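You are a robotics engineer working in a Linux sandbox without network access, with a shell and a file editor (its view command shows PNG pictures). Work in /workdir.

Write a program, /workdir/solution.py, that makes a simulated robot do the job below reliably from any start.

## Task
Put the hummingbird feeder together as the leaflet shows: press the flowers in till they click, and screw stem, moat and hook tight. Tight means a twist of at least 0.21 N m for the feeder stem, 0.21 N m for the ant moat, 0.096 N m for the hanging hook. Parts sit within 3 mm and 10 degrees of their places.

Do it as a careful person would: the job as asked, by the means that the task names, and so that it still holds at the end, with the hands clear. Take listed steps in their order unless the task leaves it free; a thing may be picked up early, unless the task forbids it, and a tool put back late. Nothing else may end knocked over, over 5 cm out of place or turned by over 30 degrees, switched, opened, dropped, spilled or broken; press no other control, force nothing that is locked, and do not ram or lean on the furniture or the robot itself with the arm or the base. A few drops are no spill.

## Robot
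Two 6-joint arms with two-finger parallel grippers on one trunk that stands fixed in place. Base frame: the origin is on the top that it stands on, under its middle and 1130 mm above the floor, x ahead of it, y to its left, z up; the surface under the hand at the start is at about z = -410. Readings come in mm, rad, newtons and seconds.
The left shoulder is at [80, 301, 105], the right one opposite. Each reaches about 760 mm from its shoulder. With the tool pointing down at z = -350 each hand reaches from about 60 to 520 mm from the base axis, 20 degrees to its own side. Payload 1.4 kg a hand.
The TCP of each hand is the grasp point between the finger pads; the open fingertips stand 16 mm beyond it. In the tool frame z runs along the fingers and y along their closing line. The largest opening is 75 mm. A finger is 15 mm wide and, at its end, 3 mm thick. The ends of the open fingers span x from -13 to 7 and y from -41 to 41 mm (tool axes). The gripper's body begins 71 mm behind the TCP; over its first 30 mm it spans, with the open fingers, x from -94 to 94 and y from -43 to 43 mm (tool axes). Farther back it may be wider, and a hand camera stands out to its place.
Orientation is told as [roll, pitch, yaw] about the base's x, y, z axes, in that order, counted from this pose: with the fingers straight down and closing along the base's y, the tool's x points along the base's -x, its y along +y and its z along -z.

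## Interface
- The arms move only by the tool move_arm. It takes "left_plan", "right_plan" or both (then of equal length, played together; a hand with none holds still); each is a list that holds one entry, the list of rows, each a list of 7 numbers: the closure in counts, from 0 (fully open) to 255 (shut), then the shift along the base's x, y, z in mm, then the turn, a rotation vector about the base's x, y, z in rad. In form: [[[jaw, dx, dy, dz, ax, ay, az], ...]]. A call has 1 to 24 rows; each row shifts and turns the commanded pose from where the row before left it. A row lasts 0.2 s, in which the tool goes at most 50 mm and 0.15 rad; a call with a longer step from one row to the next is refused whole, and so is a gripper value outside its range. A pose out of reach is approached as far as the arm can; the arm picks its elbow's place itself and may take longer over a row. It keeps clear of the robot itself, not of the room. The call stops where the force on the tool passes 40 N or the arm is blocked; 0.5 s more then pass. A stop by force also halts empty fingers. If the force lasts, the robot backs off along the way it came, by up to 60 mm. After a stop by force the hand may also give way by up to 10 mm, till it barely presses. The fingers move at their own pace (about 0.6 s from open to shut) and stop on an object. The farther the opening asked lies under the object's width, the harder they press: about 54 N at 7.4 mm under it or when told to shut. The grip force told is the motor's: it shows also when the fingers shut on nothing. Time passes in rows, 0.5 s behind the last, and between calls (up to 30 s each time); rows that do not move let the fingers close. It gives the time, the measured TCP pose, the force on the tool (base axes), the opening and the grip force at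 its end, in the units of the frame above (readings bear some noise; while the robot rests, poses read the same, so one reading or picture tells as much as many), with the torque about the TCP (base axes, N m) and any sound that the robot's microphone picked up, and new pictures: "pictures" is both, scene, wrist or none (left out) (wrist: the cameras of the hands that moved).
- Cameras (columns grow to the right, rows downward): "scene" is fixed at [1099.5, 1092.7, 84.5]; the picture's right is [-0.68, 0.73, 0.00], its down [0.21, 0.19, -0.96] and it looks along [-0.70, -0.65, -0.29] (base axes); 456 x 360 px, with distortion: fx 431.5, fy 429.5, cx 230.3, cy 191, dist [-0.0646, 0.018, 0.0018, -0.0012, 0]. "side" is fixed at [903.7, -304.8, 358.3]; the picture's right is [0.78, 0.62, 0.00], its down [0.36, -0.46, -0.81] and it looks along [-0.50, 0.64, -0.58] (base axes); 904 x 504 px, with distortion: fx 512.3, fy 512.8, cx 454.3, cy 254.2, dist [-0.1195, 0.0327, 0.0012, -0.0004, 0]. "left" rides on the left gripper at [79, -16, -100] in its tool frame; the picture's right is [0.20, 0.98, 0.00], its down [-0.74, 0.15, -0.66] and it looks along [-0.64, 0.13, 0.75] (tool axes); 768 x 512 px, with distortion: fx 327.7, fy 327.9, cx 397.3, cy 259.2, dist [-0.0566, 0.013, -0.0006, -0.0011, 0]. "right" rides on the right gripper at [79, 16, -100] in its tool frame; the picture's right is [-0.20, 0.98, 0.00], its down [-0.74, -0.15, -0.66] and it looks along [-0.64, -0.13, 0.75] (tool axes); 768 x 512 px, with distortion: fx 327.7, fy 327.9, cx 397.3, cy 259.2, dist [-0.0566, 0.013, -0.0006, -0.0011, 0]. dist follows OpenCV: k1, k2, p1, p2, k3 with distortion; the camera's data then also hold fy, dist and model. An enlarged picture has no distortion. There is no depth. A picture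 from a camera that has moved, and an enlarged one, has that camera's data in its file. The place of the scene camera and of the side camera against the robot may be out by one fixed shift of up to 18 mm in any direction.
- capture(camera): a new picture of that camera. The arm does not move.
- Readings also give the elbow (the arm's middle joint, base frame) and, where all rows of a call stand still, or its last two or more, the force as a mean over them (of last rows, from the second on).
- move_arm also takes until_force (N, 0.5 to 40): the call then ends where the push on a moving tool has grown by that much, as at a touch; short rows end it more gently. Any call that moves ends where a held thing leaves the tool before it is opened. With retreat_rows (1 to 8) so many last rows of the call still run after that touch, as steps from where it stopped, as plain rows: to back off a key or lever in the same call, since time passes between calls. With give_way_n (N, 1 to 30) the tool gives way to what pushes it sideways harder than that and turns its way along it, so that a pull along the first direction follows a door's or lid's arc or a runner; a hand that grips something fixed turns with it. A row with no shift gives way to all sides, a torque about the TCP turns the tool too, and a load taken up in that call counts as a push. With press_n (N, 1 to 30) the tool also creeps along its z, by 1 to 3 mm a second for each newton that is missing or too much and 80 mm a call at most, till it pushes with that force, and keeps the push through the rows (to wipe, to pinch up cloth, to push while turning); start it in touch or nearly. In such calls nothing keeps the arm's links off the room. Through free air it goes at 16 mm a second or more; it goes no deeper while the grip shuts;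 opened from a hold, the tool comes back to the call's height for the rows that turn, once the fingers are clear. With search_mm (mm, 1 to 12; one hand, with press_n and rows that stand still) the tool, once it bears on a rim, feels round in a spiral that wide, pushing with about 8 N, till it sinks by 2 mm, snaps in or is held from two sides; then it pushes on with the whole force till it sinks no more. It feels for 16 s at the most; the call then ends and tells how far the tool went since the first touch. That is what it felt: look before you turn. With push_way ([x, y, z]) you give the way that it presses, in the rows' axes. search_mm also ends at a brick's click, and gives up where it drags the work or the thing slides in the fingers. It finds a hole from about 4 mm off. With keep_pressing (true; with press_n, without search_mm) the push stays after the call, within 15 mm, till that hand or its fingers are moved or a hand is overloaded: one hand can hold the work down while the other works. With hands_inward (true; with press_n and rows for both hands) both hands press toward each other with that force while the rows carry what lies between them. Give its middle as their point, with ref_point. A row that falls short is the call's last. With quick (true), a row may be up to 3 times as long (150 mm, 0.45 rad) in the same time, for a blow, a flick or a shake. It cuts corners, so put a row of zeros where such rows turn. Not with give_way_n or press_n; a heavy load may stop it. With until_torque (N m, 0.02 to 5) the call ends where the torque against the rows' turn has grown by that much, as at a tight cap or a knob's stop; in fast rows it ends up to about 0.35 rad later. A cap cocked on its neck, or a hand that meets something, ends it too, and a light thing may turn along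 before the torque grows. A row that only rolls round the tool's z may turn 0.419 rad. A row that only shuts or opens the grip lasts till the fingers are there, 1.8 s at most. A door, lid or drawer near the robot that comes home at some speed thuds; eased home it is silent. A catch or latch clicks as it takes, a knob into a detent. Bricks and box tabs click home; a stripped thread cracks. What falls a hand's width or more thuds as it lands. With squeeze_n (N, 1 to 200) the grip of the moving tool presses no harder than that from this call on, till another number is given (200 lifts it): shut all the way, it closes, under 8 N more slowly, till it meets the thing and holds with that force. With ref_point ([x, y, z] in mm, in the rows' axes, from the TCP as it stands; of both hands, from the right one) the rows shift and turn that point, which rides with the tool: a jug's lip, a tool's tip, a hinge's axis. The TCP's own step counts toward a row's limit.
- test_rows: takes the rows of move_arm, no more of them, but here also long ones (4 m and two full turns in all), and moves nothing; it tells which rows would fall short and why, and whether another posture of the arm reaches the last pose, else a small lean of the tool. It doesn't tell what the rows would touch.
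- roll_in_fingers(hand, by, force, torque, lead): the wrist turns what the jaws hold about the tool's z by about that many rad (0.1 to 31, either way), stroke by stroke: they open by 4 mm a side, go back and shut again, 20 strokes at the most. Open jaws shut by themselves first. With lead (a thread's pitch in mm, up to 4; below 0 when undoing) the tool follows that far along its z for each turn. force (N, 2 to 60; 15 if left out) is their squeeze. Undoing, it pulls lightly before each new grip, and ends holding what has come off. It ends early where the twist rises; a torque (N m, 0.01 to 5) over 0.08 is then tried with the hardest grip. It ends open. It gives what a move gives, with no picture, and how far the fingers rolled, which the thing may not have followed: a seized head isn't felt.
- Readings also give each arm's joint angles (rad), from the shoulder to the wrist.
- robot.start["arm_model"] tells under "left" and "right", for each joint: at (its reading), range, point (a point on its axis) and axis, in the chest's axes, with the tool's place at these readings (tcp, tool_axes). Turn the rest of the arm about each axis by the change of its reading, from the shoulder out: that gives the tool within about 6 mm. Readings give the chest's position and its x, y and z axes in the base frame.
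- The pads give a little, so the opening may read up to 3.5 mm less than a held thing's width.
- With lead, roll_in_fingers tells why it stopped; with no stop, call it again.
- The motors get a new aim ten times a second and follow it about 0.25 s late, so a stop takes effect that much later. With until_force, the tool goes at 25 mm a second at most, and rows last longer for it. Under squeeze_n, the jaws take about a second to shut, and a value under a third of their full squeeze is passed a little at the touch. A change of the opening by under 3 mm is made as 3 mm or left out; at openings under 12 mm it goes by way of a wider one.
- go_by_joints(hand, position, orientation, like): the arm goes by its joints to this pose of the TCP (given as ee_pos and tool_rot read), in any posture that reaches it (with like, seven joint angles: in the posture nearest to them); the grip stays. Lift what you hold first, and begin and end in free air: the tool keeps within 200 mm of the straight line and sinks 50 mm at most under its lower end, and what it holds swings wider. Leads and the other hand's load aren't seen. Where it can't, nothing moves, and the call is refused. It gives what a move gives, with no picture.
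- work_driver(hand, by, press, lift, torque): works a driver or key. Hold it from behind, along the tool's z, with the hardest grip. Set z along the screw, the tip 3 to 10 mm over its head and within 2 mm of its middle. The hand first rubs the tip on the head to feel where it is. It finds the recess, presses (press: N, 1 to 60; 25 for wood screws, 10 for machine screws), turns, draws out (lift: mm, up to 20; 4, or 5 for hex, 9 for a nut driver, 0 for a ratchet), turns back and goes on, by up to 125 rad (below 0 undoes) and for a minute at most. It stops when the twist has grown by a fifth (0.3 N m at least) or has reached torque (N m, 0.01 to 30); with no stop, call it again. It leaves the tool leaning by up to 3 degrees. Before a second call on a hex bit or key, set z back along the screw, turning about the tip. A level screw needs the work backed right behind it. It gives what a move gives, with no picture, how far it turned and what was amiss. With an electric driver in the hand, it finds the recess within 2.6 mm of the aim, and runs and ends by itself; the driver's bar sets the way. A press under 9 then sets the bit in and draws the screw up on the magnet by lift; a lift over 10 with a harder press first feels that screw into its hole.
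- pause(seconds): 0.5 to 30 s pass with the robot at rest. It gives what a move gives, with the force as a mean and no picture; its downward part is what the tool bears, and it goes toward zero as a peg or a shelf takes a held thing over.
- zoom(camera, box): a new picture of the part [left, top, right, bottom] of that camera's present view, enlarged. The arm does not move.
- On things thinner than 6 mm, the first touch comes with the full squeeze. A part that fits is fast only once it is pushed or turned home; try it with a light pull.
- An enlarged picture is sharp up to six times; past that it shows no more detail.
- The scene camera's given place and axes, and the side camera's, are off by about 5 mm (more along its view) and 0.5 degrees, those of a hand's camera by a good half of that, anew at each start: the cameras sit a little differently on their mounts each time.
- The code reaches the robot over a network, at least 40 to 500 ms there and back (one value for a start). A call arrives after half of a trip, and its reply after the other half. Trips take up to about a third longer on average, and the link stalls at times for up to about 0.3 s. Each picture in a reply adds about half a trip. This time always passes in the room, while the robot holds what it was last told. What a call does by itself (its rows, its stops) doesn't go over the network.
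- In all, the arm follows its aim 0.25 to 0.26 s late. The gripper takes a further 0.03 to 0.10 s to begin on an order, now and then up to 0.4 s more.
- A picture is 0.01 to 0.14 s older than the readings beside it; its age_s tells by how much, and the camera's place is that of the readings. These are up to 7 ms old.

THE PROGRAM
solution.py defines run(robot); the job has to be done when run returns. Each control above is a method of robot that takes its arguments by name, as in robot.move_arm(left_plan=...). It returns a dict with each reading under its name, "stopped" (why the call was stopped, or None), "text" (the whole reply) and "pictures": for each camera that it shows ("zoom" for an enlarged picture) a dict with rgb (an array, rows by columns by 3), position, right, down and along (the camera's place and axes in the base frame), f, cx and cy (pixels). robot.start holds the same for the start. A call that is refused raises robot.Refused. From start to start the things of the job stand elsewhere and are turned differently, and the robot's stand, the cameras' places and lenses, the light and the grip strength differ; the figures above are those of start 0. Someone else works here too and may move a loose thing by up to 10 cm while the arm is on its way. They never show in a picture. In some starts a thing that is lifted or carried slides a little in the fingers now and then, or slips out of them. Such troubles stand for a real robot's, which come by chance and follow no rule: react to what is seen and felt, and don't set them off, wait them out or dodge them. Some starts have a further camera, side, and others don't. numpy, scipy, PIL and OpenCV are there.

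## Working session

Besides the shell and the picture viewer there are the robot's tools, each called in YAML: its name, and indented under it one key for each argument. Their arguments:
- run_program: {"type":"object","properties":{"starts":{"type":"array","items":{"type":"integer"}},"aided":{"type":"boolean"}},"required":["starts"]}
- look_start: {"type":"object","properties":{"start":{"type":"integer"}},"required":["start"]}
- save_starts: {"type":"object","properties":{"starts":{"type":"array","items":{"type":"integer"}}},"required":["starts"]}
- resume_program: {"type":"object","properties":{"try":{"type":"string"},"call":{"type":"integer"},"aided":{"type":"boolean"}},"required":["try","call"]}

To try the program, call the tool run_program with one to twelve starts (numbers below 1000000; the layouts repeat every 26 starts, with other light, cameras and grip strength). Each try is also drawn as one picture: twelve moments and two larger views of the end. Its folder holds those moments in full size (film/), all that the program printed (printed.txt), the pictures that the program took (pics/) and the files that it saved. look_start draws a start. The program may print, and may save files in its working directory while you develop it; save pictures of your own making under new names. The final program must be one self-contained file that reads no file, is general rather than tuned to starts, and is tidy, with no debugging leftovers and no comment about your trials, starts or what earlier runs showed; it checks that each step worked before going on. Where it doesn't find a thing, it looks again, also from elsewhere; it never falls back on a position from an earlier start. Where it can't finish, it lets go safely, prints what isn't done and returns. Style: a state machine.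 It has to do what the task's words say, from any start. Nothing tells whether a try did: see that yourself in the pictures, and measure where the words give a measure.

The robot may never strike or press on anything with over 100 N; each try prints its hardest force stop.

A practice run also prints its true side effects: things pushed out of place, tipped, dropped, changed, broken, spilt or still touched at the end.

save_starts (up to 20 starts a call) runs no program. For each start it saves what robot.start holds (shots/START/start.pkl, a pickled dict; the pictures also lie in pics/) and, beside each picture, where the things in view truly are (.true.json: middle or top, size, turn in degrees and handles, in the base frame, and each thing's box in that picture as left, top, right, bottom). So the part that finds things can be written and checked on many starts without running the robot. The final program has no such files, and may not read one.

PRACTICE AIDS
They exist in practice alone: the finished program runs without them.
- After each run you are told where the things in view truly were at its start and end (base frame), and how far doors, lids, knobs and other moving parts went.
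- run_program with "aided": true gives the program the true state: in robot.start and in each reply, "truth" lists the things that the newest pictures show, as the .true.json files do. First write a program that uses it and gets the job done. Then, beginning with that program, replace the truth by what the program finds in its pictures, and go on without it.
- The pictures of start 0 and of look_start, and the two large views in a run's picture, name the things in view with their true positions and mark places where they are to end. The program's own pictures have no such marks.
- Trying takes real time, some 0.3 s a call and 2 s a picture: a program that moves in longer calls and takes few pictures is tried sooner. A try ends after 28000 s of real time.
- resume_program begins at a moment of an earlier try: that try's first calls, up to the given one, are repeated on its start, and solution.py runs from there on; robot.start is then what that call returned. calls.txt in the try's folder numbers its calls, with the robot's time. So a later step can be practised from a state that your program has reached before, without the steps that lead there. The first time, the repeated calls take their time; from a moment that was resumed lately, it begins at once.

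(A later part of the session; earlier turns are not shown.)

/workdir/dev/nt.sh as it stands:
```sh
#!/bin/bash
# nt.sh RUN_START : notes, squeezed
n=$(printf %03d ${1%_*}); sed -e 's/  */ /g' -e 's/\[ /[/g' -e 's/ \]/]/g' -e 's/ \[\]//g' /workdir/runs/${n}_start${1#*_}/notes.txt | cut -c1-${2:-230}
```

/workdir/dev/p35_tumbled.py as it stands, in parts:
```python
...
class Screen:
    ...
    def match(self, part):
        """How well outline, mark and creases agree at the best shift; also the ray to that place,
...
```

run_program:
  starts: [173,180,183,186,189,192,195,197,199,205,207,210]
  aided: true

```text
start 173: the program ran to its end; ended at 1982 s after 1140 calls; force stops 0; side effects: none; picture: runs/027_start173/film.png
truly, at the start (base frame, mm): nectar dish middle [314.0, 346.0, -379.0], turned 71.0 degrees; perch ring middle [289.0, 121.0, -404.0], turned 65.0 degrees; insect guard middle [514.0, 146.0, -402.0], turned 96.0 degrees; feeder cover middle [311.0, 517.0, -398.0], turned 91.0 degrees; sun shade middle [312.0, 734.0, -393.0], turned 68.0 degrees; flower port middle [456.0, 505.0, -394.0], turned 77.0 degrees; flower port middle [464.0, 540.0, -394.0], turned 77.0 degrees; flower port middle [472.0, 575.0, -394.0], turned 77.0 degrees; flower port middle [417.0, 514.0, -394.0], turned 77.0 degrees; flower port middle [425.0, 549.0, -394.0], turned 77.0 degrees; flower port middle [433.0, 584.0, -394.0], turned 77.0 degrees; feeder stem middle [472.0, 257.0, -361.0], turned 92.0 degrees; ant moat middle [455.0, 13.0, -390.0], turned 77.0 degrees; hanging hook middle [442.0, 360.0, -381.0], turned 109.0 degrees
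truly, at the end (base frame, mm): nectar dish middle [313.0, 366.0, -379.0], turned 40.0 degrees; perch ring middle [312.0, 367.0, -386.0], turned 77.0 degrees; insect guard middle [313.0, 367.0, -392.0], turned 95.0 degrees; feeder cover middle [313.0, 366.0, -370.0], turned 30.0 degrees; sun shade middle [314.0, 366.0, -288.0], turned -7.0 degrees; flower port middle [313.0, 406.0, -370.0], turned 58.0 degrees; flower port middle [278.0, 386.0, -370.0], turned 33.0 degrees; flower port middle [278.0, 346.0, -370.0], turned 26.0 degrees; flower port middle [313.0, 326.0, -370.0], turned 7.0 degrees; flower port middle [347.0, 346.0, -370.0], turned 35.0 degrees; flower port middle [348.0, 386.0, -370.0], turned 58.0 degrees; feeder stem middle [313.0, 366.0, -310.0], turned 62.0 degrees; ant moat middle [313.0, 366.0, -252.0], turned 84.0 degrees; hanging hook middle [313.0, 366.0, -213.0], turned -157.0 degrees
The feeder is put together.

start 180: the program ran to its end; ended at 1904 s after 984 calls; force stops 0; side effects: none; picture: runs/027_start180/film.png
truly, at the start (base frame, mm): nectar dish middle [333.0, 301.0, -379.0], turned 93.0 degrees; perch ring middle [277.0, 100.0, -404.0], turned 90.0 degrees; insect guard middle [492.0, 137.0, -402.0], turned 116.0 degrees; feeder cover middle [265.0, 483.0, -398.0], turned 112.0 degrees; sun shade middle [353.0, 686.0, -393.0], turned 82.0 degrees; flower port middle [450.0, 456.0, -394.0], turned 78.0 degrees; flower port middle [458.0, 491.0, -394.0], turned 78.0 degrees; flower port middle [466.0, 526.0, -394.0], turned 78.0 degrees; flower port middle [411.0, 464.0, -394.0], turned 78.0 degrees; flower port middle [419.0, 499.0, -394.0], turned 78.0 degrees; flower port middle [427.0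, 535.0, -394.0], turned 78.0 degrees; feeder stem middle [550.0, 261.0, -361.0], turned 106.0 degrees; ant moat middle [452.0, 22.0, -390.0], turned 104.0 degrees; hanging hook middle [543.0, 374.0, -381.0], turned 111.0 degrees
truly, at the end (base frame, mm): nectar dish middle [341.0, 307.0, -379.0], turned 72.0 degrees; perch ring middle [340.0, 307.0, -386.0], turned 47.0 degrees; insect guard middle [340.0, 307.0, -392.0], turned -139.0 degrees; feeder cover middle [340.0, 307.0, -370.0], turned 49.0 degrees; sun shade middle [341.0, 306.0, -288.0], turned 118.0 degrees; flower port middle [328.0, 345.0, -370.0], turned 43.0 degrees; flower port middle [301.0, 315.0, -370.0], turned 37.0 degrees; flower port middle [314.0, 277.0, -370.0], turned 32.0 degrees; flower port middle [353.0, 269.0, -370.0], turned 3.0 degrees; flower port middle [380.0, 299.0, -370.0], turned 40.0 degrees; flower port middle [367.0, 337.0, -370.0], turned 61.0 degrees; feeder stem middle [341.0, 307.0, -310.0], turned -23.0 degrees; ant moat middle [341.0, 307.0, -252.0], turned 107.0 degrees; hanging hook middle [340.0, 307.0, -213.0], turned 170.0 degrees; leaflet middle [51.0, 370.0, -277.0], turned 88.0 degrees
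The feeder is put together.

start 183: the program ran to its end; ended at 1872 s after 977 calls; force stops 0; side effects: none; picture: runs/027_start183/film.png
truly, at the start (base frame, mm): nectar dish middle [331.0, 313.0, -379.0], turned 88.0 degrees; perch ring middle [312.0, 88.0, -404.0], turned 92.0 degrees; insect guard middle [488.0, 125.0, -402.0], turned 91.0 degrees; feeder cover middle [284.0, 517.0, -398.0], turned 99.0 degrees; sun shade middle [460.0, 689.0, -393.0], turned 77.0 degrees; flower port middle [450.0, 458.0, -394.0], turned 99.0 degrees; flower port middle [444.0, 494.0, -394.0], turned 99.0 degrees; flower port middle [438.0, 529.0, -394.0], turned 99.0 degrees; flower port middle [410.0, 452.0, -394.0], turned 99.0 degrees; flower port middle [404.0, 487.0, -394.0], turned 99.0 degrees; flower port middle [398.0, 523.0, -394.0], turned 99.0 degrees; feeder stem middle [551.0, 284.0, -361.0], turned 57.0 degrees; ant moat middle [452.0, 2.0, -390.0], turned 75.0 degrees; hanging hook middle [516.0, 375.0, -381.0], turned 86.0 degrees
truly, at the end (base frame, mm): nectar dish middle [335.0, 315.0, -379.0], turned 74.0 degrees; perch ring middle [336.0, 315.0, -386.0], turned 103.0 degrees; insect guard middle [335.0, 315.0, -392.0], turned -153.0 degrees; feeder cover middle [334.0, 315.0, -370.0], turned 41.0 degrees; sun shade middle [335.0, 315.0, -288.0], turned 21.0 degrees; flower port middle [297.0, 328.0, -370.0], turned 83.0 degrees; flower port middle [304.0, 289.0, -370.0], turned 157.0 degrees; flower port middle [327.0, 354.0, -370.0], turned 122.0 degrees; flower port middle [365.0, 341.0, -370.0], turned 97.0 degrees; flower port middle [372.0, 302.0, -370.0], turned 110.0 degrees; flower port middle [342.0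, 276.0, -370.0], turned 4.0 degrees; feeder stem middle [335.0, 315.0, -310.0], turned -75.0 degrees; ant moat middle [335.0, 315.0, -252.0], turned 82.0 degrees; hanging hook middle [335.0, 315.0, -213.0], turned -10.0 degrees; leaflet middle [91.0, 304.0, -277.0], turned 89.0 degrees
The feeder is put together.

start 186: the program ran to its end; ended at 1834 s after 1011 calls; force stops 0; side effects: none; picture: runs/027_start186/film.png
truly, at the start (base frame, mm): nectar dish middle [379.0, 326.0, -379.0], turned 100.0 degrees; perch ring middle [291.0, 52.0, -404.0], turned 74.0 degrees; insect guard middle [498.0, 129.0, -402.0], turned 98.0 degrees; feeder cover middle [276.0, 516.0, -398.0], turned 94.0 degrees; sun shade middle [311.0, 733.0, -393.0], turned 58.0 degrees; flower port middle [474.0, 456.0, -394.0], turned 52.0 degrees; flower port middle [496.0, 485.0, -394.0], turned 52.0 degrees; flower port middle [518.0, 513.0, -394.0], turned 52.0 degrees; flower port middle [442.0, 481.0, -394.0], turned 52.0 degrees; flower port middle [464.0, 509.0, -394.0], turned 52.0 degrees; flower port middle [486.0, 538.0, -394.0], turned 52.0 degrees; feeder stem middle [485.0, 263.0, -361.0], turned 95.0 degrees; ant moat middle [475.0, -16.0, -390.0], turned 78.0 degrees; hanging hook middle [520.0, 321.0, -381.0], turned 112.0 degrees
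truly, at the end (base frame, mm): nectar dish middle [387.0, 333.0, -379.0], turned 87.0 degrees; perch ring middle [386.0, 333.0, -386.0], turned 91.0 degrees; insect guard middle [387.0, 333.0, -392.0], turned 110.0 degrees; feeder cover middle [387.0, 333.0, -370.0], turned 42.0 degrees; sun shade middle [387.0, 333.0, -288.0], turned -12.0 degrees; flower port middle [416.0, 360.0, -370.0], turned 27.0 degrees; flower port middle [348.0, 345.0, -370.0], turned 9.0 degrees; flower port middle [357.0, 306.0, -370.0], turned 20.0 degrees; flower port middle [395.0, 294.0, -370.0], turned 15.0 degrees; flower port middle [425.0, 321.0, -370.0], turned 5.0 degrees; flower port middle [378.0, 372.0, -370.0], turned 13.0 degrees; feeder stem middle [387.0, 333.0, -310.0], turned 75.0 degrees; ant moat middle [387.0, 333.0, -252.0], turned 17.0 degrees; hanging hook middle [387.0, 333.0, -213.0], turned 176.0 degrees
The feeder is put together.

start 189: the program ran to its end; ended at 2136 s after 1028 calls; force stops 0; side effects: none; picture: runs/027_start189/film.png
truly, at the start (base frame, mm): nectar dish middle [367.0, 301.0, -379.0], turned 92.0 degrees; perch ring middle [270.0, 55.0, -404.0], turned 84.0 degrees; insect guard middle [472.0, 120.0, -402.0], turned 90.0 degrees; feeder cover middle [299.0, 517.0, -398.0], turned 105.0 degrees; sun shade middle [319.0, 744.0, -393.0], turned 87.0 degrees; flower port middle [515.0, 484.0, -394.0], turned 105.0 degrees; flower port middle [506.0, 519.0, -394.0], turned 105.0 degrees; flower port middle [497.0, 554.0, -394.0], turned 105.0 degrees; flower port middle [477.0, 474.0, -394.0], turned 105.0 degrees; flower port middle [467.0, 508.0, -394.0], turned 105.0 degrees; flower port middle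 [458.0, 543.0, -394.0], turned 105.0 degrees; feeder stem middle [482.0, 257.0, -361.0], turned 69.0 degrees; ant moat middle [521.0, 25.0, -390.0], turned 93.0 degrees; hanging hook middle [495.0, 336.0, -381.0], turned 87.0 degrees
truly, at the end (base frame, mm): nectar dish middle [387.0, 306.0, -379.0], turned 79.0 degrees; perch ring middle [387.0, 306.0, -386.0], turned 102.0 degrees; insect guard middle [387.0, 306.0, -392.0], turned 99.0 degrees; feeder cover middle [387.0, 306.0, -370.0], turned 50.0 degrees; sun shade middle [387.0, 306.0, -288.0], turned 17.0 degrees; flower port middle [362.0, 275.0, -370.0], turned 73.0 degrees; flower port middle [348.0, 313.0, -370.0], turned 110.0 degrees; flower port middle [373.0, 344.0, -370.0], turned 86.0 degrees; flower port middle [413.0, 337.0, -370.0], turned 111.0 degrees; flower port middle [427.0, 299.0, -370.0], turned 112.0 degrees; flower port middle [401.0, 269.0, -370.0], turned 76.0 degrees; feeder stem middle [387.0, 306.0, -310.0], turned 45.0 degrees; ant moat middle [387.0, 306.0, -252.0], turned 97.0 degrees; hanging hook middle [387.0, 306.0, -213.0], turned 170.0 degrees; leaflet middle [86.0, 414.0, -277.0], turned 87.0 degrees
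The feeder is put together.

start 192: the program ran to its end; ended at 1827 s after 986 calls; force stops 0; side effects: none; picture: runs/027_start192/film.png
truly, at the start (base frame, mm): nectar dish middle [321.0, 307.0, -379.0], turned 105.0 degrees; perch ring middle [298.0, 78.0, -404.0], turned 106.0 degrees; insect guard middle [499.0, 111.0, -402.0], turned 97.0 degrees; feeder cover middle [290.0, 545.0, -398.0], turned 90.0 degrees; sun shade middle [439.0, 719.0, -393.0], turned 86.0 degrees; flower port middle [496.0, 484.0, -394.0], turned 126.0 degrees; flower port middle [475.0, 513.0, -394.0], turned 126.0 degrees; flower port middle [453.0, 542.0, -394.0], turned 126.0 degrees; flower port middle [464.0, 460.0, -394.0], turned 126.0 degrees; flower port middle [442.0, 489.0, -394.0], turned 126.0 degrees; flower port middle [421.0, 518.0, -394.0], turned 126.0 degrees; feeder stem middle [475.0, 240.0, -361.0], turned 95.0 degrees; ant moat middle [452.0, 10.0, -390.0], turned 88.0 degrees; hanging hook middle [452.0, 327.0, -381.0], turned 121.0 degrees
truly, at the end (base frame, mm): nectar dish middle [311.0, 374.0, -379.0], turned 91.0 degrees; perch ring middle [311.0, 373.0, -386.0], turned 166.0 degrees; insect guard middle [311.0, 373.0, -392.0], turned 123.0 degrees; feeder cover middle [311.0, 374.0, -370.0], turned 46.0 degrees; sun shade middle [311.0, 373.0, -288.0], turned 36.0 degrees; flower port middle [322.0, 335.0, -370.0], turned 101.0 degrees; flower port middle [283.0, 345.0, -370.0], turned 154.0 degrees; flower port middle [300.0, 412.0, -370.0], turned 172.0 degrees; flower port middle [272.0, 384.0, -370.0], turned 95.0 degrees; flower port middle [339.0, 403.0, -370.0], turned 149.0 degrees; flower port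 middle [350.0, 364.0, -370.0], turned 126.0 degrees; feeder stem middle [311.0, 374.0, -310.0], turned 88.0 degrees; ant moat middle [311.0, 374.0, -252.0], turned 109.0 degrees; hanging hook middle [311.0, 374.0, -213.0], turned -175.0 degrees
The feeder is put together.

start 195: the program ran to its end; ended at 1961 s after 1120 calls; force stops 0; side effects: none; picture: runs/027_start195/film.png
truly, at the start (base frame, mm): nectar dish middle [338.0, 323.0, -379.0], turned 122.0 degrees; perch ring middle [324.0, 46.0, -404.0], turned 92.0 degrees; insect guard middle [485.0, 131.0, -402.0], turned 89.0 degrees; feeder cover middle [315.0, 511.0, -398.0], turned 99.0 degrees; sun shade middle [344.0, 746.0, -393.0], turned 77.0 degrees; flower port middle [470.0, 458.0, -394.0], turned 83.0 degrees; flower port middle [474.0, 494.0, -394.0], turned 83.0 degrees; flower port middle [479.0, 530.0, -394.0], turned 83.0 degrees; flower port middle [430.0, 463.0, -394.0], turned 83.0 degrees; flower port middle [435.0, 499.0, -394.0], turned 83.0 degrees; flower port middle [439.0, 535.0, -394.0], turned 83.0 degrees; feeder stem middle [494.0, 278.0, -361.0], turned 99.0 degrees; ant moat middle [507.0, 11.0, -390.0], turned 99.0 degrees; hanging hook middle [525.0, 366.0, -381.0], turned 108.0 degrees
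truly, at the end (base frame, mm): nectar dish middle [345.0, 331.0, -379.0], turned 104.0 degrees; perch ring middle [345.0, 331.0, -386.0], turned 111.0 degrees; insect guard middle [345.0, 331.0, -392.0], turned 94.0 degrees; feeder cover middle [345.0, 331.0, -370.0], turned 46.0 degrees; sun shade middle [346.0, 331.0, -288.0], turned 2.0 degrees; flower port middle [335.0, 369.0, -370.0], turned 51.0 degrees; flower port middle [307.0, 341.0, -370.0], turned 39.0 degrees; flower port middle [317.0, 302.0, -370.0], turned 30.0 degrees; flower port middle [356.0, 292.0, -370.0], turned 5.0 degrees; flower port middle [384.0, 321.0, -370.0], turned 40.0 degrees; flower port middle [373.0, 359.0, -370.0], turned 58.0 degrees; feeder stem middle [345.0, 331.0, -310.0], turned 70.0 degrees; ant moat middle [345.0, 331.0, -252.0], turned 101.0 degrees; hanging hook middle [345.0, 331.0, -213.0], turned 179.0 degrees; leaflet middle [51.0, 406.0, -277.0], turned 99.0 degrees
The feeder is put together.

start 197: the program ran to its end; ended at 1899 s after 979 calls; force stops 0; side effects: none; picture: runs/027_start197/film.png
truly, at the start (base frame, mm): nectar dish middle [341.0, 325.0, -379.0], turned 108.0 degrees; perch ring middle [306.0, 98.0, -404.0], turned 78.0 degrees; insect guard middle [495.0, 154.0, -402.0], turned 91.0 degrees; feeder cover middle [314.0, 493.0, -398.0], turned 85.0 degrees; sun shade middle [320.0, 730.0, -393.0], turned 99.0 degrees; flower port middle [467.0, 462.0, -394.0], turned 84.0 degrees; flower port middle [471.0, 497.0, -394.0], turned 84.0 degrees; flower port middle [475.0, 533.0, -394.0], turned 84.0 degrees; flower port middle [427.0, 466.0, -394.0], turned 84.0 degrees; flower port middle [431.0,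 502.0, -394.0], turned 84.0 degrees; flower port middle [435.0, 538.0, -394.0], turned 84.0 degrees; feeder stem middle [550.0, 372.0, -361.0], turned 73.0 degrees; ant moat middle [469.0, 28.0, -390.0], turned 94.0 degrees; hanging hook middle [473.0, 372.0, -381.0], turned 85.0 degrees
truly, at the end (base frame, mm): nectar dish middle [358.0, 336.0, -379.0], turned 94.0 degrees; perch ring middle [358.0, 336.0, -386.0], turned 135.0 degrees; insect guard middle [358.0, 336.0, -392.0], turned 99.0 degrees; feeder cover middle [359.0, 336.0, -370.0], turned 35.0 degrees; sun shade middle [359.0, 335.0, -288.0], turned 29.0 degrees; flower port middle [322.0, 352.0, -370.0], turned 47.0 degrees; flower port middle [326.0, 313.0, -370.0], turned 53.0 degrees; flower port middle [362.0, 296.0, -370.0], turned 52.0 degrees; flower port middle [395.0, 319.0, -370.0], turned 43.0 degrees; flower port middle [391.0, 359.0, -370.0], turned 65.0 degrees; flower port middle [355.0, 375.0, -370.0], turned 54.0 degrees; feeder stem middle [358.0, 336.0, -310.0], turned -65.0 degrees; ant moat middle [358.0, 336.0, -252.0], turned 100.0 degrees; hanging hook middle [359.0, 336.0, -213.0], turned -7.0 degrees; leaflet middle [60.0, 355.0, -277.0], turned 95.0 degrees
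The feeder is put together.

start 199: the program ran to its end; ended at 2056 s after 1106 calls; force stops 0; side effects: none; picture: runs/027_start199/film.png
truly, at the start (base frame, mm): nectar dish middle [314.0, 346.0, -379.0], turned 71.0 degrees; perch ring middle [289.0, 121.0, -404.0], turned 65.0 degrees; insect guard middle [514.0, 146.0, -402.0], turned 96.0 degrees; feeder cover middle [311.0, 517.0, -398.0], turned 91.0 degrees; sun shade middle [312.0, 734.0, -393.0], turned 68.0 degrees; flower port middle [456.0, 505.0, -394.0], turned 77.0 degrees; flower port middle [464.0, 540.0, -394.0], turned 77.0 degrees; flower port middle [472.0, 575.0, -394.0], turned 77.0 degrees; flower port middle [417.0, 514.0, -394.0], turned 77.0 degrees; flower port middle [425.0, 549.0, -394.0], turned 77.0 degrees; flower port middle [433.0, 584.0, -394.0], turned 77.0 degrees; feeder stem middle [472.0, 257.0, -361.0], turned 92.0 degrees; ant moat middle [455.0, 13.0, -390.0], turned 77.0 degrees; hanging hook middle [442.0, 360.0, -381.0], turned 109.0 degrees
truly, at the end (base frame, mm): nectar dish middle [310.0, 315.0, -379.0], turned 40.0 degrees; perch ring middle [312.0, 315.0, -386.0], turned 75.0 degrees; insect guard middle [310.0, 315.0, -392.0], turned 91.0 degrees; feeder cover middle [311.0, 315.0, -370.0], turned 26.0 degrees; sun shade middle [310.0, 315.0, -288.0], turned -12.0 degrees; flower port middle [314.0, 355.0, -370.0], turned 42.0 degrees; flower port middle [277.0, 337.0, -370.0], turned 31.0 degrees; flower port middle [275.0, 297.0, -370.0], turned 40.0 degrees; flower port middle [308.0, 275.0, -370.0], turned -8.0 degrees; flower port middle [344.0, 292.0, -370.0], turned 30.0 degrees; flower port middle [347.0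, 332.0, -370.0], turned 37.0 degrees; feeder stem middle [310.0, 315.0, -310.0], turned 60.0 degrees; ant moat middle [310.0, 315.0, -252.0], turned 76.0 degrees; hanging hook middle [310.0, 315.0, -213.0], turned -138.0 degrees
The feeder is put together.

start 205: the program ran to its end; ended at 2442 s after 1116 calls; force stops 0; side effects: none; picture: runs/027_start205/film.png
truly, at the start (base frame, mm): nectar dish middle [361.0, 351.0, -379.0], turned 108.0 degrees; perch ring middle [302.0, 133.0, -404.0], turned 94.0 degrees; insect guard middle [487.0, 140.0, -402.0], turned 80.0 degrees; feeder cover middle [336.0, 518.0, -398.0], turned 88.0 degrees; sun shade middle [345.0, 738.0, -393.0], turned 78.0 degrees; flower port middle [504.0, 492.0, -394.0], turned 65.0 degrees; flower port middle [519.0, 525.0, -394.0], turned 65.0 degrees; flower port middle [534.0, 557.0, -394.0], turned 65.0 degrees; flower port middle [468.0, 509.0, -394.0], turned 65.0 degrees; flower port middle [483.0, 542.0, -394.0], turned 65.0 degrees; flower port middle [498.0, 575.0, -394.0], turned 65.0 degrees; feeder stem middle [504.0, 357.0, -361.0], turned 107.0 degrees; ant moat middle [406.0, -31.0, -390.0], turned 69.0 degrees; hanging hook middle [527.0, 434.0, -381.0], turned 79.0 degrees
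truly, at the end (base frame, mm): nectar dish middle [395.0, 339.0, -379.0], turned 100.0 degrees; perch ring middle [395.0, 339.0, -386.0], turned 109.0 degrees; insect guard middle [395.0, 339.0, -392.0], turned 101.0 degrees; feeder cover middle [395.0, 339.0, -370.0], turned 52.0 degrees; sun shade middle [395.0, 339.0, -288.0], turned 12.0 degrees; flower port middle [356.0, 345.0, -370.0], turned 22.0 degrees; flower port middle [371.0, 308.0, -370.0], turned 77.0 degrees; flower port middle [410.0, 302.0, -370.0], turned 62.0 degrees; flower port middle [435.0, 333.0, -370.0], turned 16.0 degrees; flower port middle [420.0, 370.0, -370.0], turned 39.0 degrees; flower port middle [381.0, 376.0, -370.0], turned 61.0 degrees; feeder stem middle [395.0, 339.0, -310.0], turned 82.0 degrees; ant moat middle [395.0, 339.0, -252.0], turned 87.0 degrees; hanging hook middle [396.0, 339.0, -213.0], turned -3.0 degrees; leaflet middle [64.0, 293.0, -277.0], turned 98.0 degrees
The feeder is put together.

start 207: the program ran to its end; ended at 2028 s after 1107 calls; force stops 0; side effects: none; picture: runs/027_start207/film.png
truly, at the start (base frame, mm): nectar dish middle [320.0, 328.0, -379.0], turned 69.0 degrees; perch ring middle [288.0, 55.0, -404.0], turned 95.0 degrees; insect guard middle [507.0, 180.0, -402.0], turned 96.0 degrees; feeder cover middle [287.0, 529.0, -398.0], turned 78.0 degrees; sun shade middle [337.0, 738.0, -393.0], turned 78.0 degrees; flower port middle [474.0, 478.0, -394.0], turned 95.0 degrees; flower port middle [471.0, 514.0, -394.0], turned 95.0 degrees; flower port middle [467.0, 550.0, -394.0], turned 95.0 degrees; flower port middle [434.0, 475.0, -394.0], turned 95.0 degrees; flower port middle [431.0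, 510.0, -394.0], turned 95.0 degrees; flower port middle [428.0, 546.0, -394.0], turned 95.0 degrees; feeder stem middle [473.0, 293.0, -361.0], turned 117.0 degrees; ant moat middle [467.0, 35.0, -390.0], turned 59.0 degrees; hanging hook middle [454.0, 398.0, -381.0], turned 93.0 degrees
truly, at the end (base frame, mm): nectar dish middle [323.0, 323.0, -379.0], turned 50.0 degrees; perch ring middle [322.0, 322.0, -386.0], turned 122.0 degrees; insect guard middle [323.0, 323.0, -392.0], turned 95.0 degrees; feeder cover middle [323.0, 323.0, -370.0], turned 22.0 degrees; sun shade middle [323.0, 323.0, -288.0], turned 7.0 degrees; flower port middle [318.0, 283.0, -370.0], turned 70.0 degrees; flower port middle [286.0, 308.0, -370.0], turned -3.0 degrees; flower port middle [292.0, 348.0, -370.0], turned 79.0 degrees; flower port middle [329.0, 363.0, -370.0], turned 83.0 degrees; flower port middle [360.0, 338.0, -370.0], turned 114.0 degrees; flower port middle [355.0, 299.0, -370.0], turned 30.0 degrees; feeder stem middle [323.0, 323.0, -310.0], turned 166.0 degrees; ant moat middle [323.0, 323.0, -252.0], turned 63.0 degrees; hanging hook middle [323.0, 323.0, -213.0], turned -4.0 degrees; leaflet middle [53.0, 394.0, -277.0], turned 79.0 degrees
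The feeder is put together.

start 210: the program ran to its end; ended at 1927 s after 973 calls; force stops 0; side effects: none; picture: runs/027_start210/film.png
truly, at the start (base frame, mm): nectar dish middle [334.0, 354.0, -379.0], turned 85.0 degrees; perch ring middle [257.0, 88.0, -404.0], turned 72.0 degrees; insect guard middle [478.0, 195.0, -402.0], turned 102.0 degrees; feeder cover middle [308.0, 530.0, -398.0], turned 96.0 degrees; sun shade middle [303.0, 741.0, -393.0], turned 100.0 degrees; flower port middle [488.0, 494.0, -394.0], turned 72.0 degrees; flower port middle [499.0, 528.0, -394.0], turned 72.0 degrees; flower port middle [510.0, 562.0, -394.0], turned 72.0 degrees; flower port middle [450.0, 506.0, -394.0], turned 72.0 degrees; flower port middle [461.0, 540.0, -394.0], turned 72.0 degrees; flower port middle [472.0, 575.0, -394.0], turned 72.0 degrees; feeder stem middle [453.0, 336.0, -361.0], turned 76.0 degrees; ant moat middle [473.0, -2.0, -390.0], turned 123.0 degrees; hanging hook middle [510.0, 330.0, -381.0], turned 83.0 degrees
truly, at the end (base frame, mm): nectar dish middle [338.0, 356.0, -379.0], turned 72.0 degrees; perch ring middle [338.0, 357.0, -386.0], turned 117.0 degrees; insect guard middle [337.0, 356.0, -392.0], turned 116.0 degrees; feeder cover middle [338.0, 357.0, -370.0], turned 50.0 degrees; sun shade middle [338.0, 357.0, -288.0], turned 35.0 degrees; flower port middle [324.0, 394.0, -370.0], turned 23.0 degrees; flower port middle [299.0, 364.0, -370.0], turned 14.0 degrees; flower port middle [312.0, 326.0, -370.0], turned 74.0 degrees; flower port middle [352.0, 319.0, -370.0], turned 22.0 degrees; flower port middle [377.0, 350.0, -370.0], turned 51.0 degrees; flower port middle [364.0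, 387.0, -370.0], turned 69.0 degrees; feeder stem middle [338.0, 356.0, -310.0], turned 53.0 degrees; ant moat middle [338.0, 356.0, -252.0], turned -144.0 degrees; hanging hook middle [338.0, 356.0, -213.0], turned 1.0 degrees
The feeder is put together.
```

```bash
cd /workdir/dev; mkdir -p old/v27; cp p[0-9]*.py old/v27/; for s in 173 180 183 186 189 192 195 197 199 205 207 210; do echo "== $s"; ./nt.sh 27_$s 200 | grep -E "SETBACK|LOST|resized|! |Traceback|cpu" | grep -v snap | awk '{k=$2 $3 $4; if (k!=p) print; p=k}' | head -14; done; cat > t11.py <<'EOF'
import re,os,sys,numpy as np
for k in ('flower','stem','moat','hook'):
  print(k)
  for d in sorted(os.listdir('../runs')):
    if d[:3] not in sys.argv[1:]: continue
    kind=None;last=None;out=[]
    for l in open('../runs/'+d+'/notes.txt'):
        m=re.match(r'\[(\d+)\] == (\w+) (\w+)',l)
        if m:
            kind=m[3]
            if m[2]=='INSERT' and kind==k and not last: out.append('|')
        m=re.match(r'\[(\d+)\]\s+lower \((.*?)\) (\S+) \[\s*(\S+)\s+(\S+)\s+(\S+?)\s*\](?: T\((-?\d+) (-?\d+) z(-?\d+) y(-?\d+) t(\d+))?',l)
        if m and kind==k: last=('g' if m[2]=='0, 5' else '')+'%.1f/%s'%(float(m[6]),m[9] or '')
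        elif last: out.append(last);last=None
    if out: print('  ',d,' '.join(out))
EOF
python t11.py 027
```

```text
== 173
[498] ! ['stopped in row 23 (left hand): the torque grew by the amount asked; the commanded pose is now the measured one']
[566] SETBACK the hand does not come to its place
[699] ! ['stopped in row 6 (left hand): the torque grew by the amount asked; the commanded pose is now the measured one']
[1140] cpu 81.43 MB 326
== 180
[515] ! ['stopped in row 22 (left hand): the torque grew by the amount asked; the commanded pose is now the measured one']
[984] cpu 73.37 MB 326
== 183
[536] ! ['stopped in row 22 (left hand): the torque grew by the amount asked; the commanded pose is now the measured one']
[977] cpu 76.65 MB 326
== 186
[519] ! ['stopped in row 23 (left hand): the torque grew by the amount asked; the commanded pose is now the measured one']
[562] SETBACK the arm was stopped on its way
[563] LOST T(309 729 z0 y58 t0) [308.48 727.9 79.7]
[742] ! ['stopped in row 24 (left hand): the torque grew by the amount asked; the commanded pose is now the measured one']
[1011] cpu 76.88 MB 326
== 189
[519] ! ['stopped in row 22 (left hand): the torque grew by the amount asked; the commanded pose is now the measured one']
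[1028] cpu 78.23 MB 326
== 192
[485] ! ['stopped in row 22 (left hand): the torque grew by the amount asked; the commanded pose is now the measured one']
[522] SETBACK the arm was stopped on its way
[528] ! ['stopped in row 2 (left hand): the arm was blocked (forearm on something outside); the commanded pose is now the measured one']
[528] SETBACK the arm was stopped on its way
[533] ! ['stopped in row 3 (left hand): the arm was blocked (forearm on something outside); the commanded pose is now the measured one']
[533] SETBACK the arm was stopped on its way
[692] ! ['stopped in row 24 (left hand): the torque grew by the amount asked; the commanded pose is now the measured one']
[986] cpu 75.38 MB 320
== 195
[569] ! ['stopped in row 23 (left hand): the torque grew by the amount asked; the commanded pose is now the measured one']
[1120] cpu 79.26 MB 326
== 197
[123] SETBACK the cover is not where it was
[537] ! ['stopped in row 22 (left hand): the torque grew by the amount asked; the commanded pose is now the measured one']
[979] cpu 77.29 MB 326
== 199
[78] resized guard 0.95 [-3.51 0.75 5.81]
[347] SETBACK the flower does not click
[552] ! ['stopped in row 23 (left hand): the torque grew by the amount asked; the commanded pose is now the measured one']
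[796] SETBACK the feeder is not where it was
[1072] ! ['stopped in row 10 (left hand): the torque grew by the amount asked; the commanded pose is now the measured one']
[1106] cpu 82.05 MB 326
== 205
[508] ! ['stopped in row 5 (left hand): the torque grew by the amount asked; the commanded pose is now the measured one']
[1116] cpu 80.60 MB 326
== 207
[430] ! ['stopped in row 6 (left hand): the held thing left the tool; the commanded pose is now the measured one']
[430] SETBACK the arm was stopped on its way
[431] LOST T(534 292 z-36 y89 t92) [478.57 290.84 126.24]
[450] SETBACK the stem is not where it was
[648] ! ['stopped in row 22 (left hand): the torque grew by the amount asked; the commanded pose is now the measured one']
[1107] cpu 114.33 MB 326
== 210
[487] ! ['stopped in row 23 (left hand): the torque grew by the amount asked; the commanded pose is now the measured one']
[973] cpu 72.23 MB 326
flower
   027_start173 | 29.2/30 | 29.7/30 | 29.3/30 | 28.4/30 | 35.9/38 g36.3/39 29.7/29 | 29.2/30
   027_start180 | 39.2/38 g39.6/39 29.9/30 | 39.7/39 g39.8/39 29.7/30 | 38.6/38 g39.5/39 29.8/30 | 30.0/30 | 30.0/30 | 38.9/37 g39.7/39 29.9/30
   027_start183 | 39.5/38 g40.1/39 29.8/30 | 39.6/39 g39.5/39 29.8/30 | 38.4/38 g39.0/39 38.6/39 38.5/38 29.9/30 | 29.6/30 | g38.5/39 29.8/30 | 29.0/30
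   027_start186 | 40.5/39 g40.6/39 29.9/30 | 40.0/39 g40.2/39 29.8/30 | 38.8/38 g39.5/39 29.9/30 | 30.8/30 | 31.2/30 | 40.2/39 g40.1/39 38.9/39 38.3/38 29.9/30
   027_start189 | 40.4/39 g40.9/39 29.5/30 | 38.8/38 g39.5/39 29.9/30 | 38.4/38 g39.3/39 29.9/30 | 29.8/30 | 30.3/30 | 38.6/38 g39.5/39 29.8/30
   027_start192 | 30.5/30 | 39.3/39 g39.4/39 29.7/30 | 29.7/30 | 29.8/30 | 30.4/30 | 38.6/38 g39.6/39 29.7/30
   027_start195 | 38.6/38 g39.5/39 37.3/38 37.0/37 38.7/39 38.6/39 29.4/30 | 39.0/38 g39.4/39 37.9/38 38.5/39 29.7/30 | 38.7/38 g39.2/39 29.8/30 | 29.5/30 | 29.3/30 | 30.0/30
   027_start197 | 38.8/38 g39.3/39 30.0/30 | 38.3/38 g39.4/39 29.5/30 | 29.8/30 | 29.6/30 | 37.8/38 g39.2/39 29.7/30 | 39.3/38 g39.6/39 29.9/30
   027_start199 | 36.9/39 g37.4/39 29.2/30 | 29.1/30 | 27.8/30 | 35.1/39 g34.9/39 29.7/30 | 34.2/38 | g34.5/39 29.4/30 | 36.1/39 g35.6/39 29.9/30
   027_start205 | 40.7/39 g40.8/39 37.4/38 29.5/30 | 40.4/39 g40.7/39 29.6/30 | 40.6/39 g40.8/39 29.5/30 | 40.8/39 g41.1/39 29.6/30 | 40.9/39 g41.0/39 37.6/38 29.6/30 | 41.1/39 g41.3/39 37.7/38 38.7/39 29.4/30
   027_start207 | 41.1/39 g41.1/39 37.5/38 37.5/38 29.8/30 | 40.0/39 g40.0/39 29.8/30 | 31.1/30 | 32.1/30 | 40.8/39 g40.8/39 29.6/30 | 40.6/39 g40.7/39 29.6/30
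   027_start210 | 30.0/30 | 30.0/30 | 29.5/30 | 29.3/30 | 29.4/30 | 29.9/30
stem
   027_start173 | g58.6/63 55.5/56
   027_start180 | g60.9/62 55.1/55
   027_start183 | g61.0/62 54.7/55
   027_start186 | g61.3/62 55.1/55
   027_start189 | g61.1/62 55.0/55
   027_start192 | g61.0/62 55.1/55
   027_start195 | g60.2/62 55.0/55
   027_start197 | g61.3/62 54.9/55
   027_start199 | g56.0/63 55.5/56
   027_start205 | g63.8/62 55.0/55
   027_start207 | g60.5/62 55.2/55
   027_start210 | g60.8/62 54.8/55
moat
   027_start173 | g146.1/149 149.2/149 149.2/149 149.2/150 141.7/142
   027_start180 | g145.4/149 141.7/143
   027_start183 | g145.2/149 141.7/143
   027_start186 | g147.9/149 142.2/143
   027_start189 | g145.1/149 142.0/142
   027_start192 | g145.2/150 149.0/150 141.7/142
   027_start195 | g146.8/149 142.5/143
   027_start197 | g144.6/149 141.2/143
   027_start199 | g145.6/149 141.0/142
   027_start205 | g146.3/149 142.1/142
   027_start207 | g146.1/149 142.6/143
   027_start210 | g146.0/149 148.9/149 142.5/143
hook
   027_start173 | g175.4/178 178.4/178 178.5/178 178.3/178 178.4/178 178.6/178 178.2/178 178.4/178 175.2/174
   027_start180 | g177.7/178 174.0/174
   027_start183 | g177.1/178 174.6/174
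   027_start186 | g178.1/178 174.1/174
   027_start189 | g177.3/178 173.8/174
   027_start192 | g177.0/178 174.4/174
   027_start195 | g176.5/178 178.2/178 178.3/178 178.2/178 178.3/178 178.3/178 178.1/178 177.9/178 173.8/174
   027_start197 | g176.3/178 174.6/174
   027_start199 | g173.8/178 178.1/178 177.1/178 178.0/178 174.3/175
   027_start205 | g178.1/178 175.0/175
   027_start207 | g179.1/178 174.2/174
   027_start210 | g176.2/178 175.1/174
```

View /workdir/runs/027_start205/film.png

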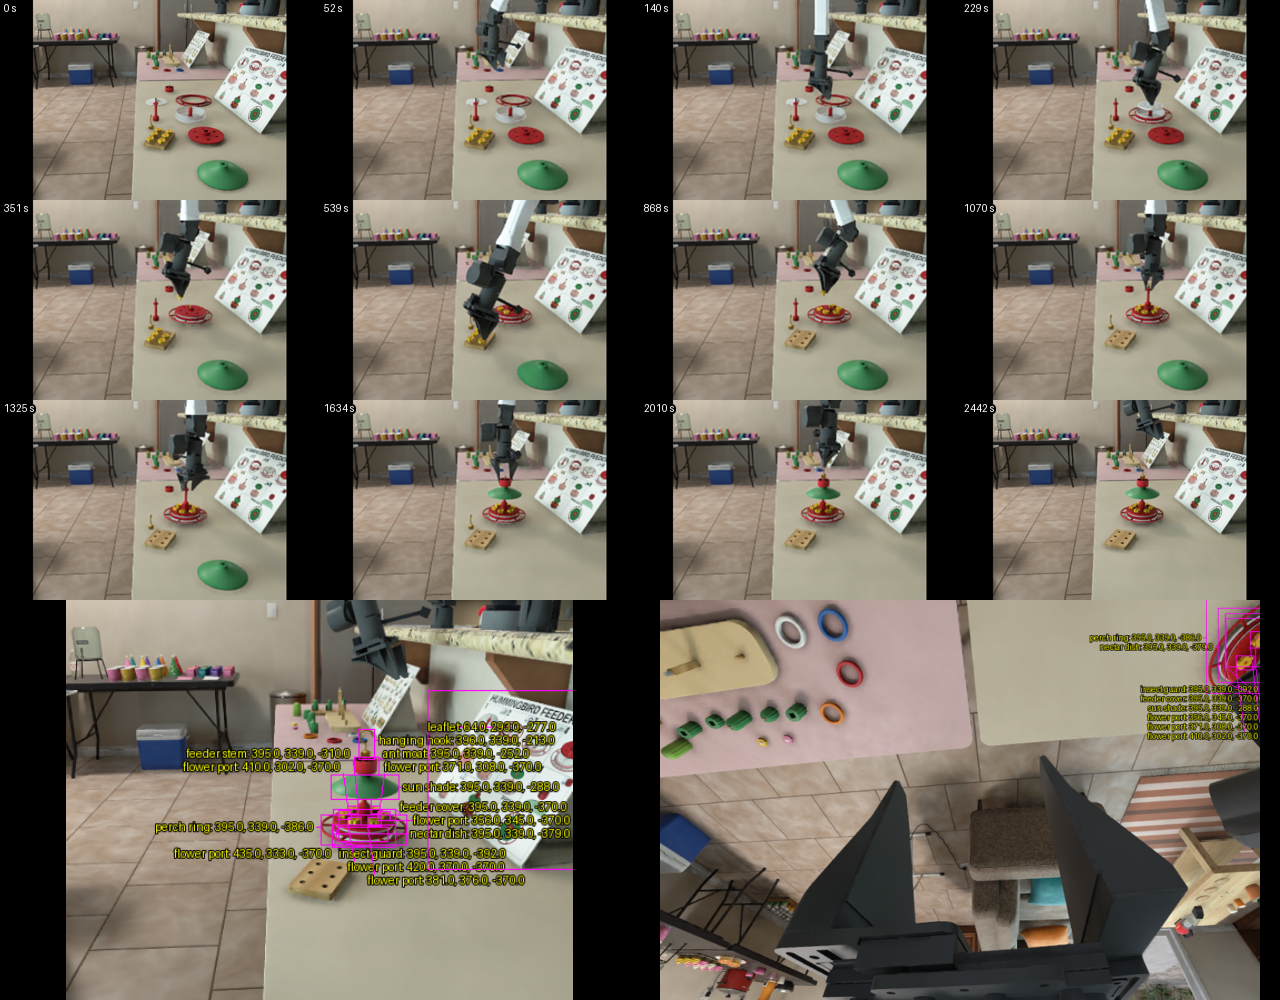

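```bash
cd /workdir/dev; ./nt.sh 27_192 220 | awk -F'[][]' '$2>=505 && $2<=548'; echo; ./nt.sh 27_186 220 | awk -F'[][]' '$2>=556 && $2<=566';  echo; ./nt.sh 27_173 220 | awk -F'[][]' '$2>=552 && $2<=572'
```

```text
[505] tight after 3.04 idle 0.05
[506] == CHECK stem
[507] feeder 0 False 10 0.72 1084 [1.63 -2.89 0.] -2.14 T(308 373 z0 y102 t0)
[507] check 0.91 [-0.14 -1.85 -0.] [0.03 1.4] 0.21 T(308 373 z52 y105 t0) T(308 373 z0 y102 t0)
[507] == CHOOSE None
[507] == APPROACH shade
[510] down [0.22 0.79 0.7] [0. 0. 0. 0. 0. 0.] [-1. 1. -1. -1. -1. -1.]
[511] look 80 [-1.33 -1.88 0.03] 0.00 yaw 0.00 tilt 35.00 T(439 719 z0 y86 t0)
[512] down [1.07 1. 0.99] [-0. -0. -2. 2. 0. -1.] [-1. 1. -1. 1. -1. -1.]
[513] look 25 [1.36 1.95 -0.54] -0.00 yaw 0.00 tilt 35.00 T(439 719 z0 y86 t0)
[513] == GRASP shade
[514] down [-0.54 0.24 0.05] [0. 0. -6. 5. 1. -1.] [-1. 1. -1. 1. -1. -1.]
[515] at grasp [-0.6 -0.05 -0.21] T(439 719 z0 y86 t0)
[516] closed 24.80 T(439 719 z0 y86 t0)
[518] held 3 0.70 [0.11 0.33 -0.02] [0.53 0.39] T(439 718 z38 y86 t1) [444.04 709.21 38.84]
[518] == CARRY shade
[520] down [0.1 1.18 2.95] [-0. 1. -7. 8. 1. -1.] [-1. 1. -1. -1. -1. -1.]
[521] held 3 0.75 [0.01 -0.05 -0.04] [-0.24 0.04] T(310 371 z167 y53 t1) [310.41 363.38 167.95]
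[521] feeder 0 False 10 0.86 126 [-4.64 -0.61 -0.] 0.29 T(308 373 z0 y102 t0)
[521] == INSERT shade
[522] ! ['stopped in row 4 (left hand): the arm was blocked; the commanded pose is now the measured one']
[522] SETBACK the arm was stopped on its way
[522] == RECOVER shade
[524] == CARRY shade
[526] down [-3.69 -2.06 -9.6] [0. 0. 0. 0. 0. 0.] [-1. 1. -1. -1. -1. -1.]
[527] held 3 0.78 [0.09 -0.01 -0.03] [-0.05 -0.12] T(309 373 z180 y53 t1) [310.83 366.48 180.77]
[527] feeder 0 False 10 0.57 174 [0.88 0.1 -0.] -0.48 T(308 373 z0 y102 t0)
[527] == INSERT shade
[528] ! ['stopped in row 2 (left hand): the arm was blocked (forearm on something outside); the commanded pose is now the measured one']
[528] SETBACK the arm was stopped on its way
[528] == RECOVER shade
[530] == CARRY shade
[531] down [-3.23 -0.99 -2.16] [0. 0. 0. 0. 0. 0.] [-1. 1. -1. -1. -1. -1.]
[532] held 3 0.78 [-0.03 -0.01 -0.03] [-0.09 0.08] T(308 373 z173 y53 t0) [310.32 365.42 173.15]
[532] feeder 0 False 10 0.81 132 [0.7 -0.4 -0.] 0.21 T(308 373 z0 y102 t0)
[532] == INSERT shade
[533] ! ['stopped in row 3 (left hand): the arm was blocked (forearm on something outside); the commanded pose is now the measured one']
[533] SETBACK the arm was stopped on its way
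[533] == RECOVER shade
[535] == SET_DOWN shade
[537] down [0.22 -0.19 1.07] [0. 0. 0. 0. 0. 0.] [-1. 1. -1. -1. -1. -1.]
[538] set -1 [437.73 162.38 2.31] 0.23 tilt 35.01 T(438 172 z1 y18 t0)
[539] set 2 [439.16 162.29 1.93] 0.49 tilt 35.01 T(440 172 z0 y18 t0)
[542] left T(440 172 z0 y18 t0)
[542] == CHOOSE shade
[542] == APPROACH shade
[545] down [-0.94 1.39 1.23] [2. -1. 2. -3. 2. -0.] [-1. 1. -1. -1. -1. -1.]
[546] look 80 [0.37 0.17 1.13] -66.95 yaw 0.00 tilt -0.00 T(440 172 z0 y18 t0)
[547] down [0.86 -0.5 -0.7] [2. -2. 2. 2. 2. 1.] [-1. 1. -1. 1. -1. -1.]
[548] look 25 [-0.46 0.43 0.86] -66.95 yaw 0.00 tilt -0.00 T(440 172 z0 y18 t0)
[548] == GRASP shade

[556] look 80 [-0.66 1.49 -0.76] 0.00 yaw 0.00 tilt 20.00 T(311 733 z0 y58 t0)
[557] down [0.09 0.2 -0.02] [-0. 0. -2. 2. 1. 1.] [-1. 1. -1. 1. -1. -1.]
[558] look 25 [0.18 0.46 -0.89] 0.00 yaw 0.00 tilt 20.00 T(311 733 z0 y58 t0)
[558] == GRASP shade
[559] down [0.6 -0.08 -0.32] [0. 1. -5. 4. 3. 2.] [-1. 1. -1. 1. -1. -1.]
[560] at grasp [0.76 0.72 -0.07] T(311 733 z0 y58 t0)
[561] closed 24.80 T(311 733 z0 y58 t0)
[562] ! ['stopped in row 5 (left hand): the held thing left the tool; the commanded pose is now the measured one']
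[562] SETBACK the arm was stopped on its way
[562] == RECOVER shade
[563] LOST T(309 729 z0 y58 t0) [308.48 727.9 79.7]
[566] == CHOOSE shade
[566] == SEEK shade

[552] lower (0, 0) 101.00 [0.92 0.72 104.58] T(305 357 z105 y20 t1) 
[552] == RELEASE shade
[555] == CHECK shade
[556] feeder 0 False 11 0.81 378 [1.88 0.08 0.01] -0.16 T(304 357 z0 y61 t0)
[556] check 0.98 [-0.22 0.1 -0.] [-0.74 0.26] 0.74 T(305 357 z105 y20 t0) T(304 357 z0 y61 t0)
[556] == CHOOSE None
[556] == APPROACH moat
[559] down [-1.18 0.81 -4.02] [-1. -12. 2. 10. 5. -3.] [-0.9 1. -1. -1. -1. -0.9]
[560] look 80 [0.67 1.17 -0.12] 0.00 yaw 0.00 tilt 15.00 T(455 13 z0 y77 t0)
[561] down [-1.39 0.18 -2.38] [1. -6. -2. 10. 6. -1.] [-0.9 1. -1. 1. -1. -0.9]
[562] look 25 [0.22 -0.08 0.44] -0.00 yaw 0.00 tilt 15.00 T(455 13 z0 y77 t0)
[562] == GRASP moat
[563] down [-1.35 -0.03 -0.04] [2. -3. -4. 12. 7. -0.] [-0.9 1. -1. 1. -1. -0.9]
[564] down [-1.24 0.82 -1.02] [3. -5. 1. 9. 7. -1.] [-0.9 1. -1. 1. -1. -0.9]
[565] down [-1.48 1.56 -3.97] [3. -3. 0. 12. 7. -1.] [-0.9 1. -1. 1. -1. -0.9]
[566] down [2.41 -2.64 3.75] [3. 12. -12. 12. 7. -2.] [-0.9 1. -1. 1. -1. -0.9]
[566] SETBACK the hand does not come to its place
[566] == RECOVER moat
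[570] == CHOOSE moat
[570] == APPROACH moat
[572] down [0.72 -0.34 0.36] [4. -5. 12. -7. 6. -0.] [-0.9 1. -1. -1. -1. -0.9]
```

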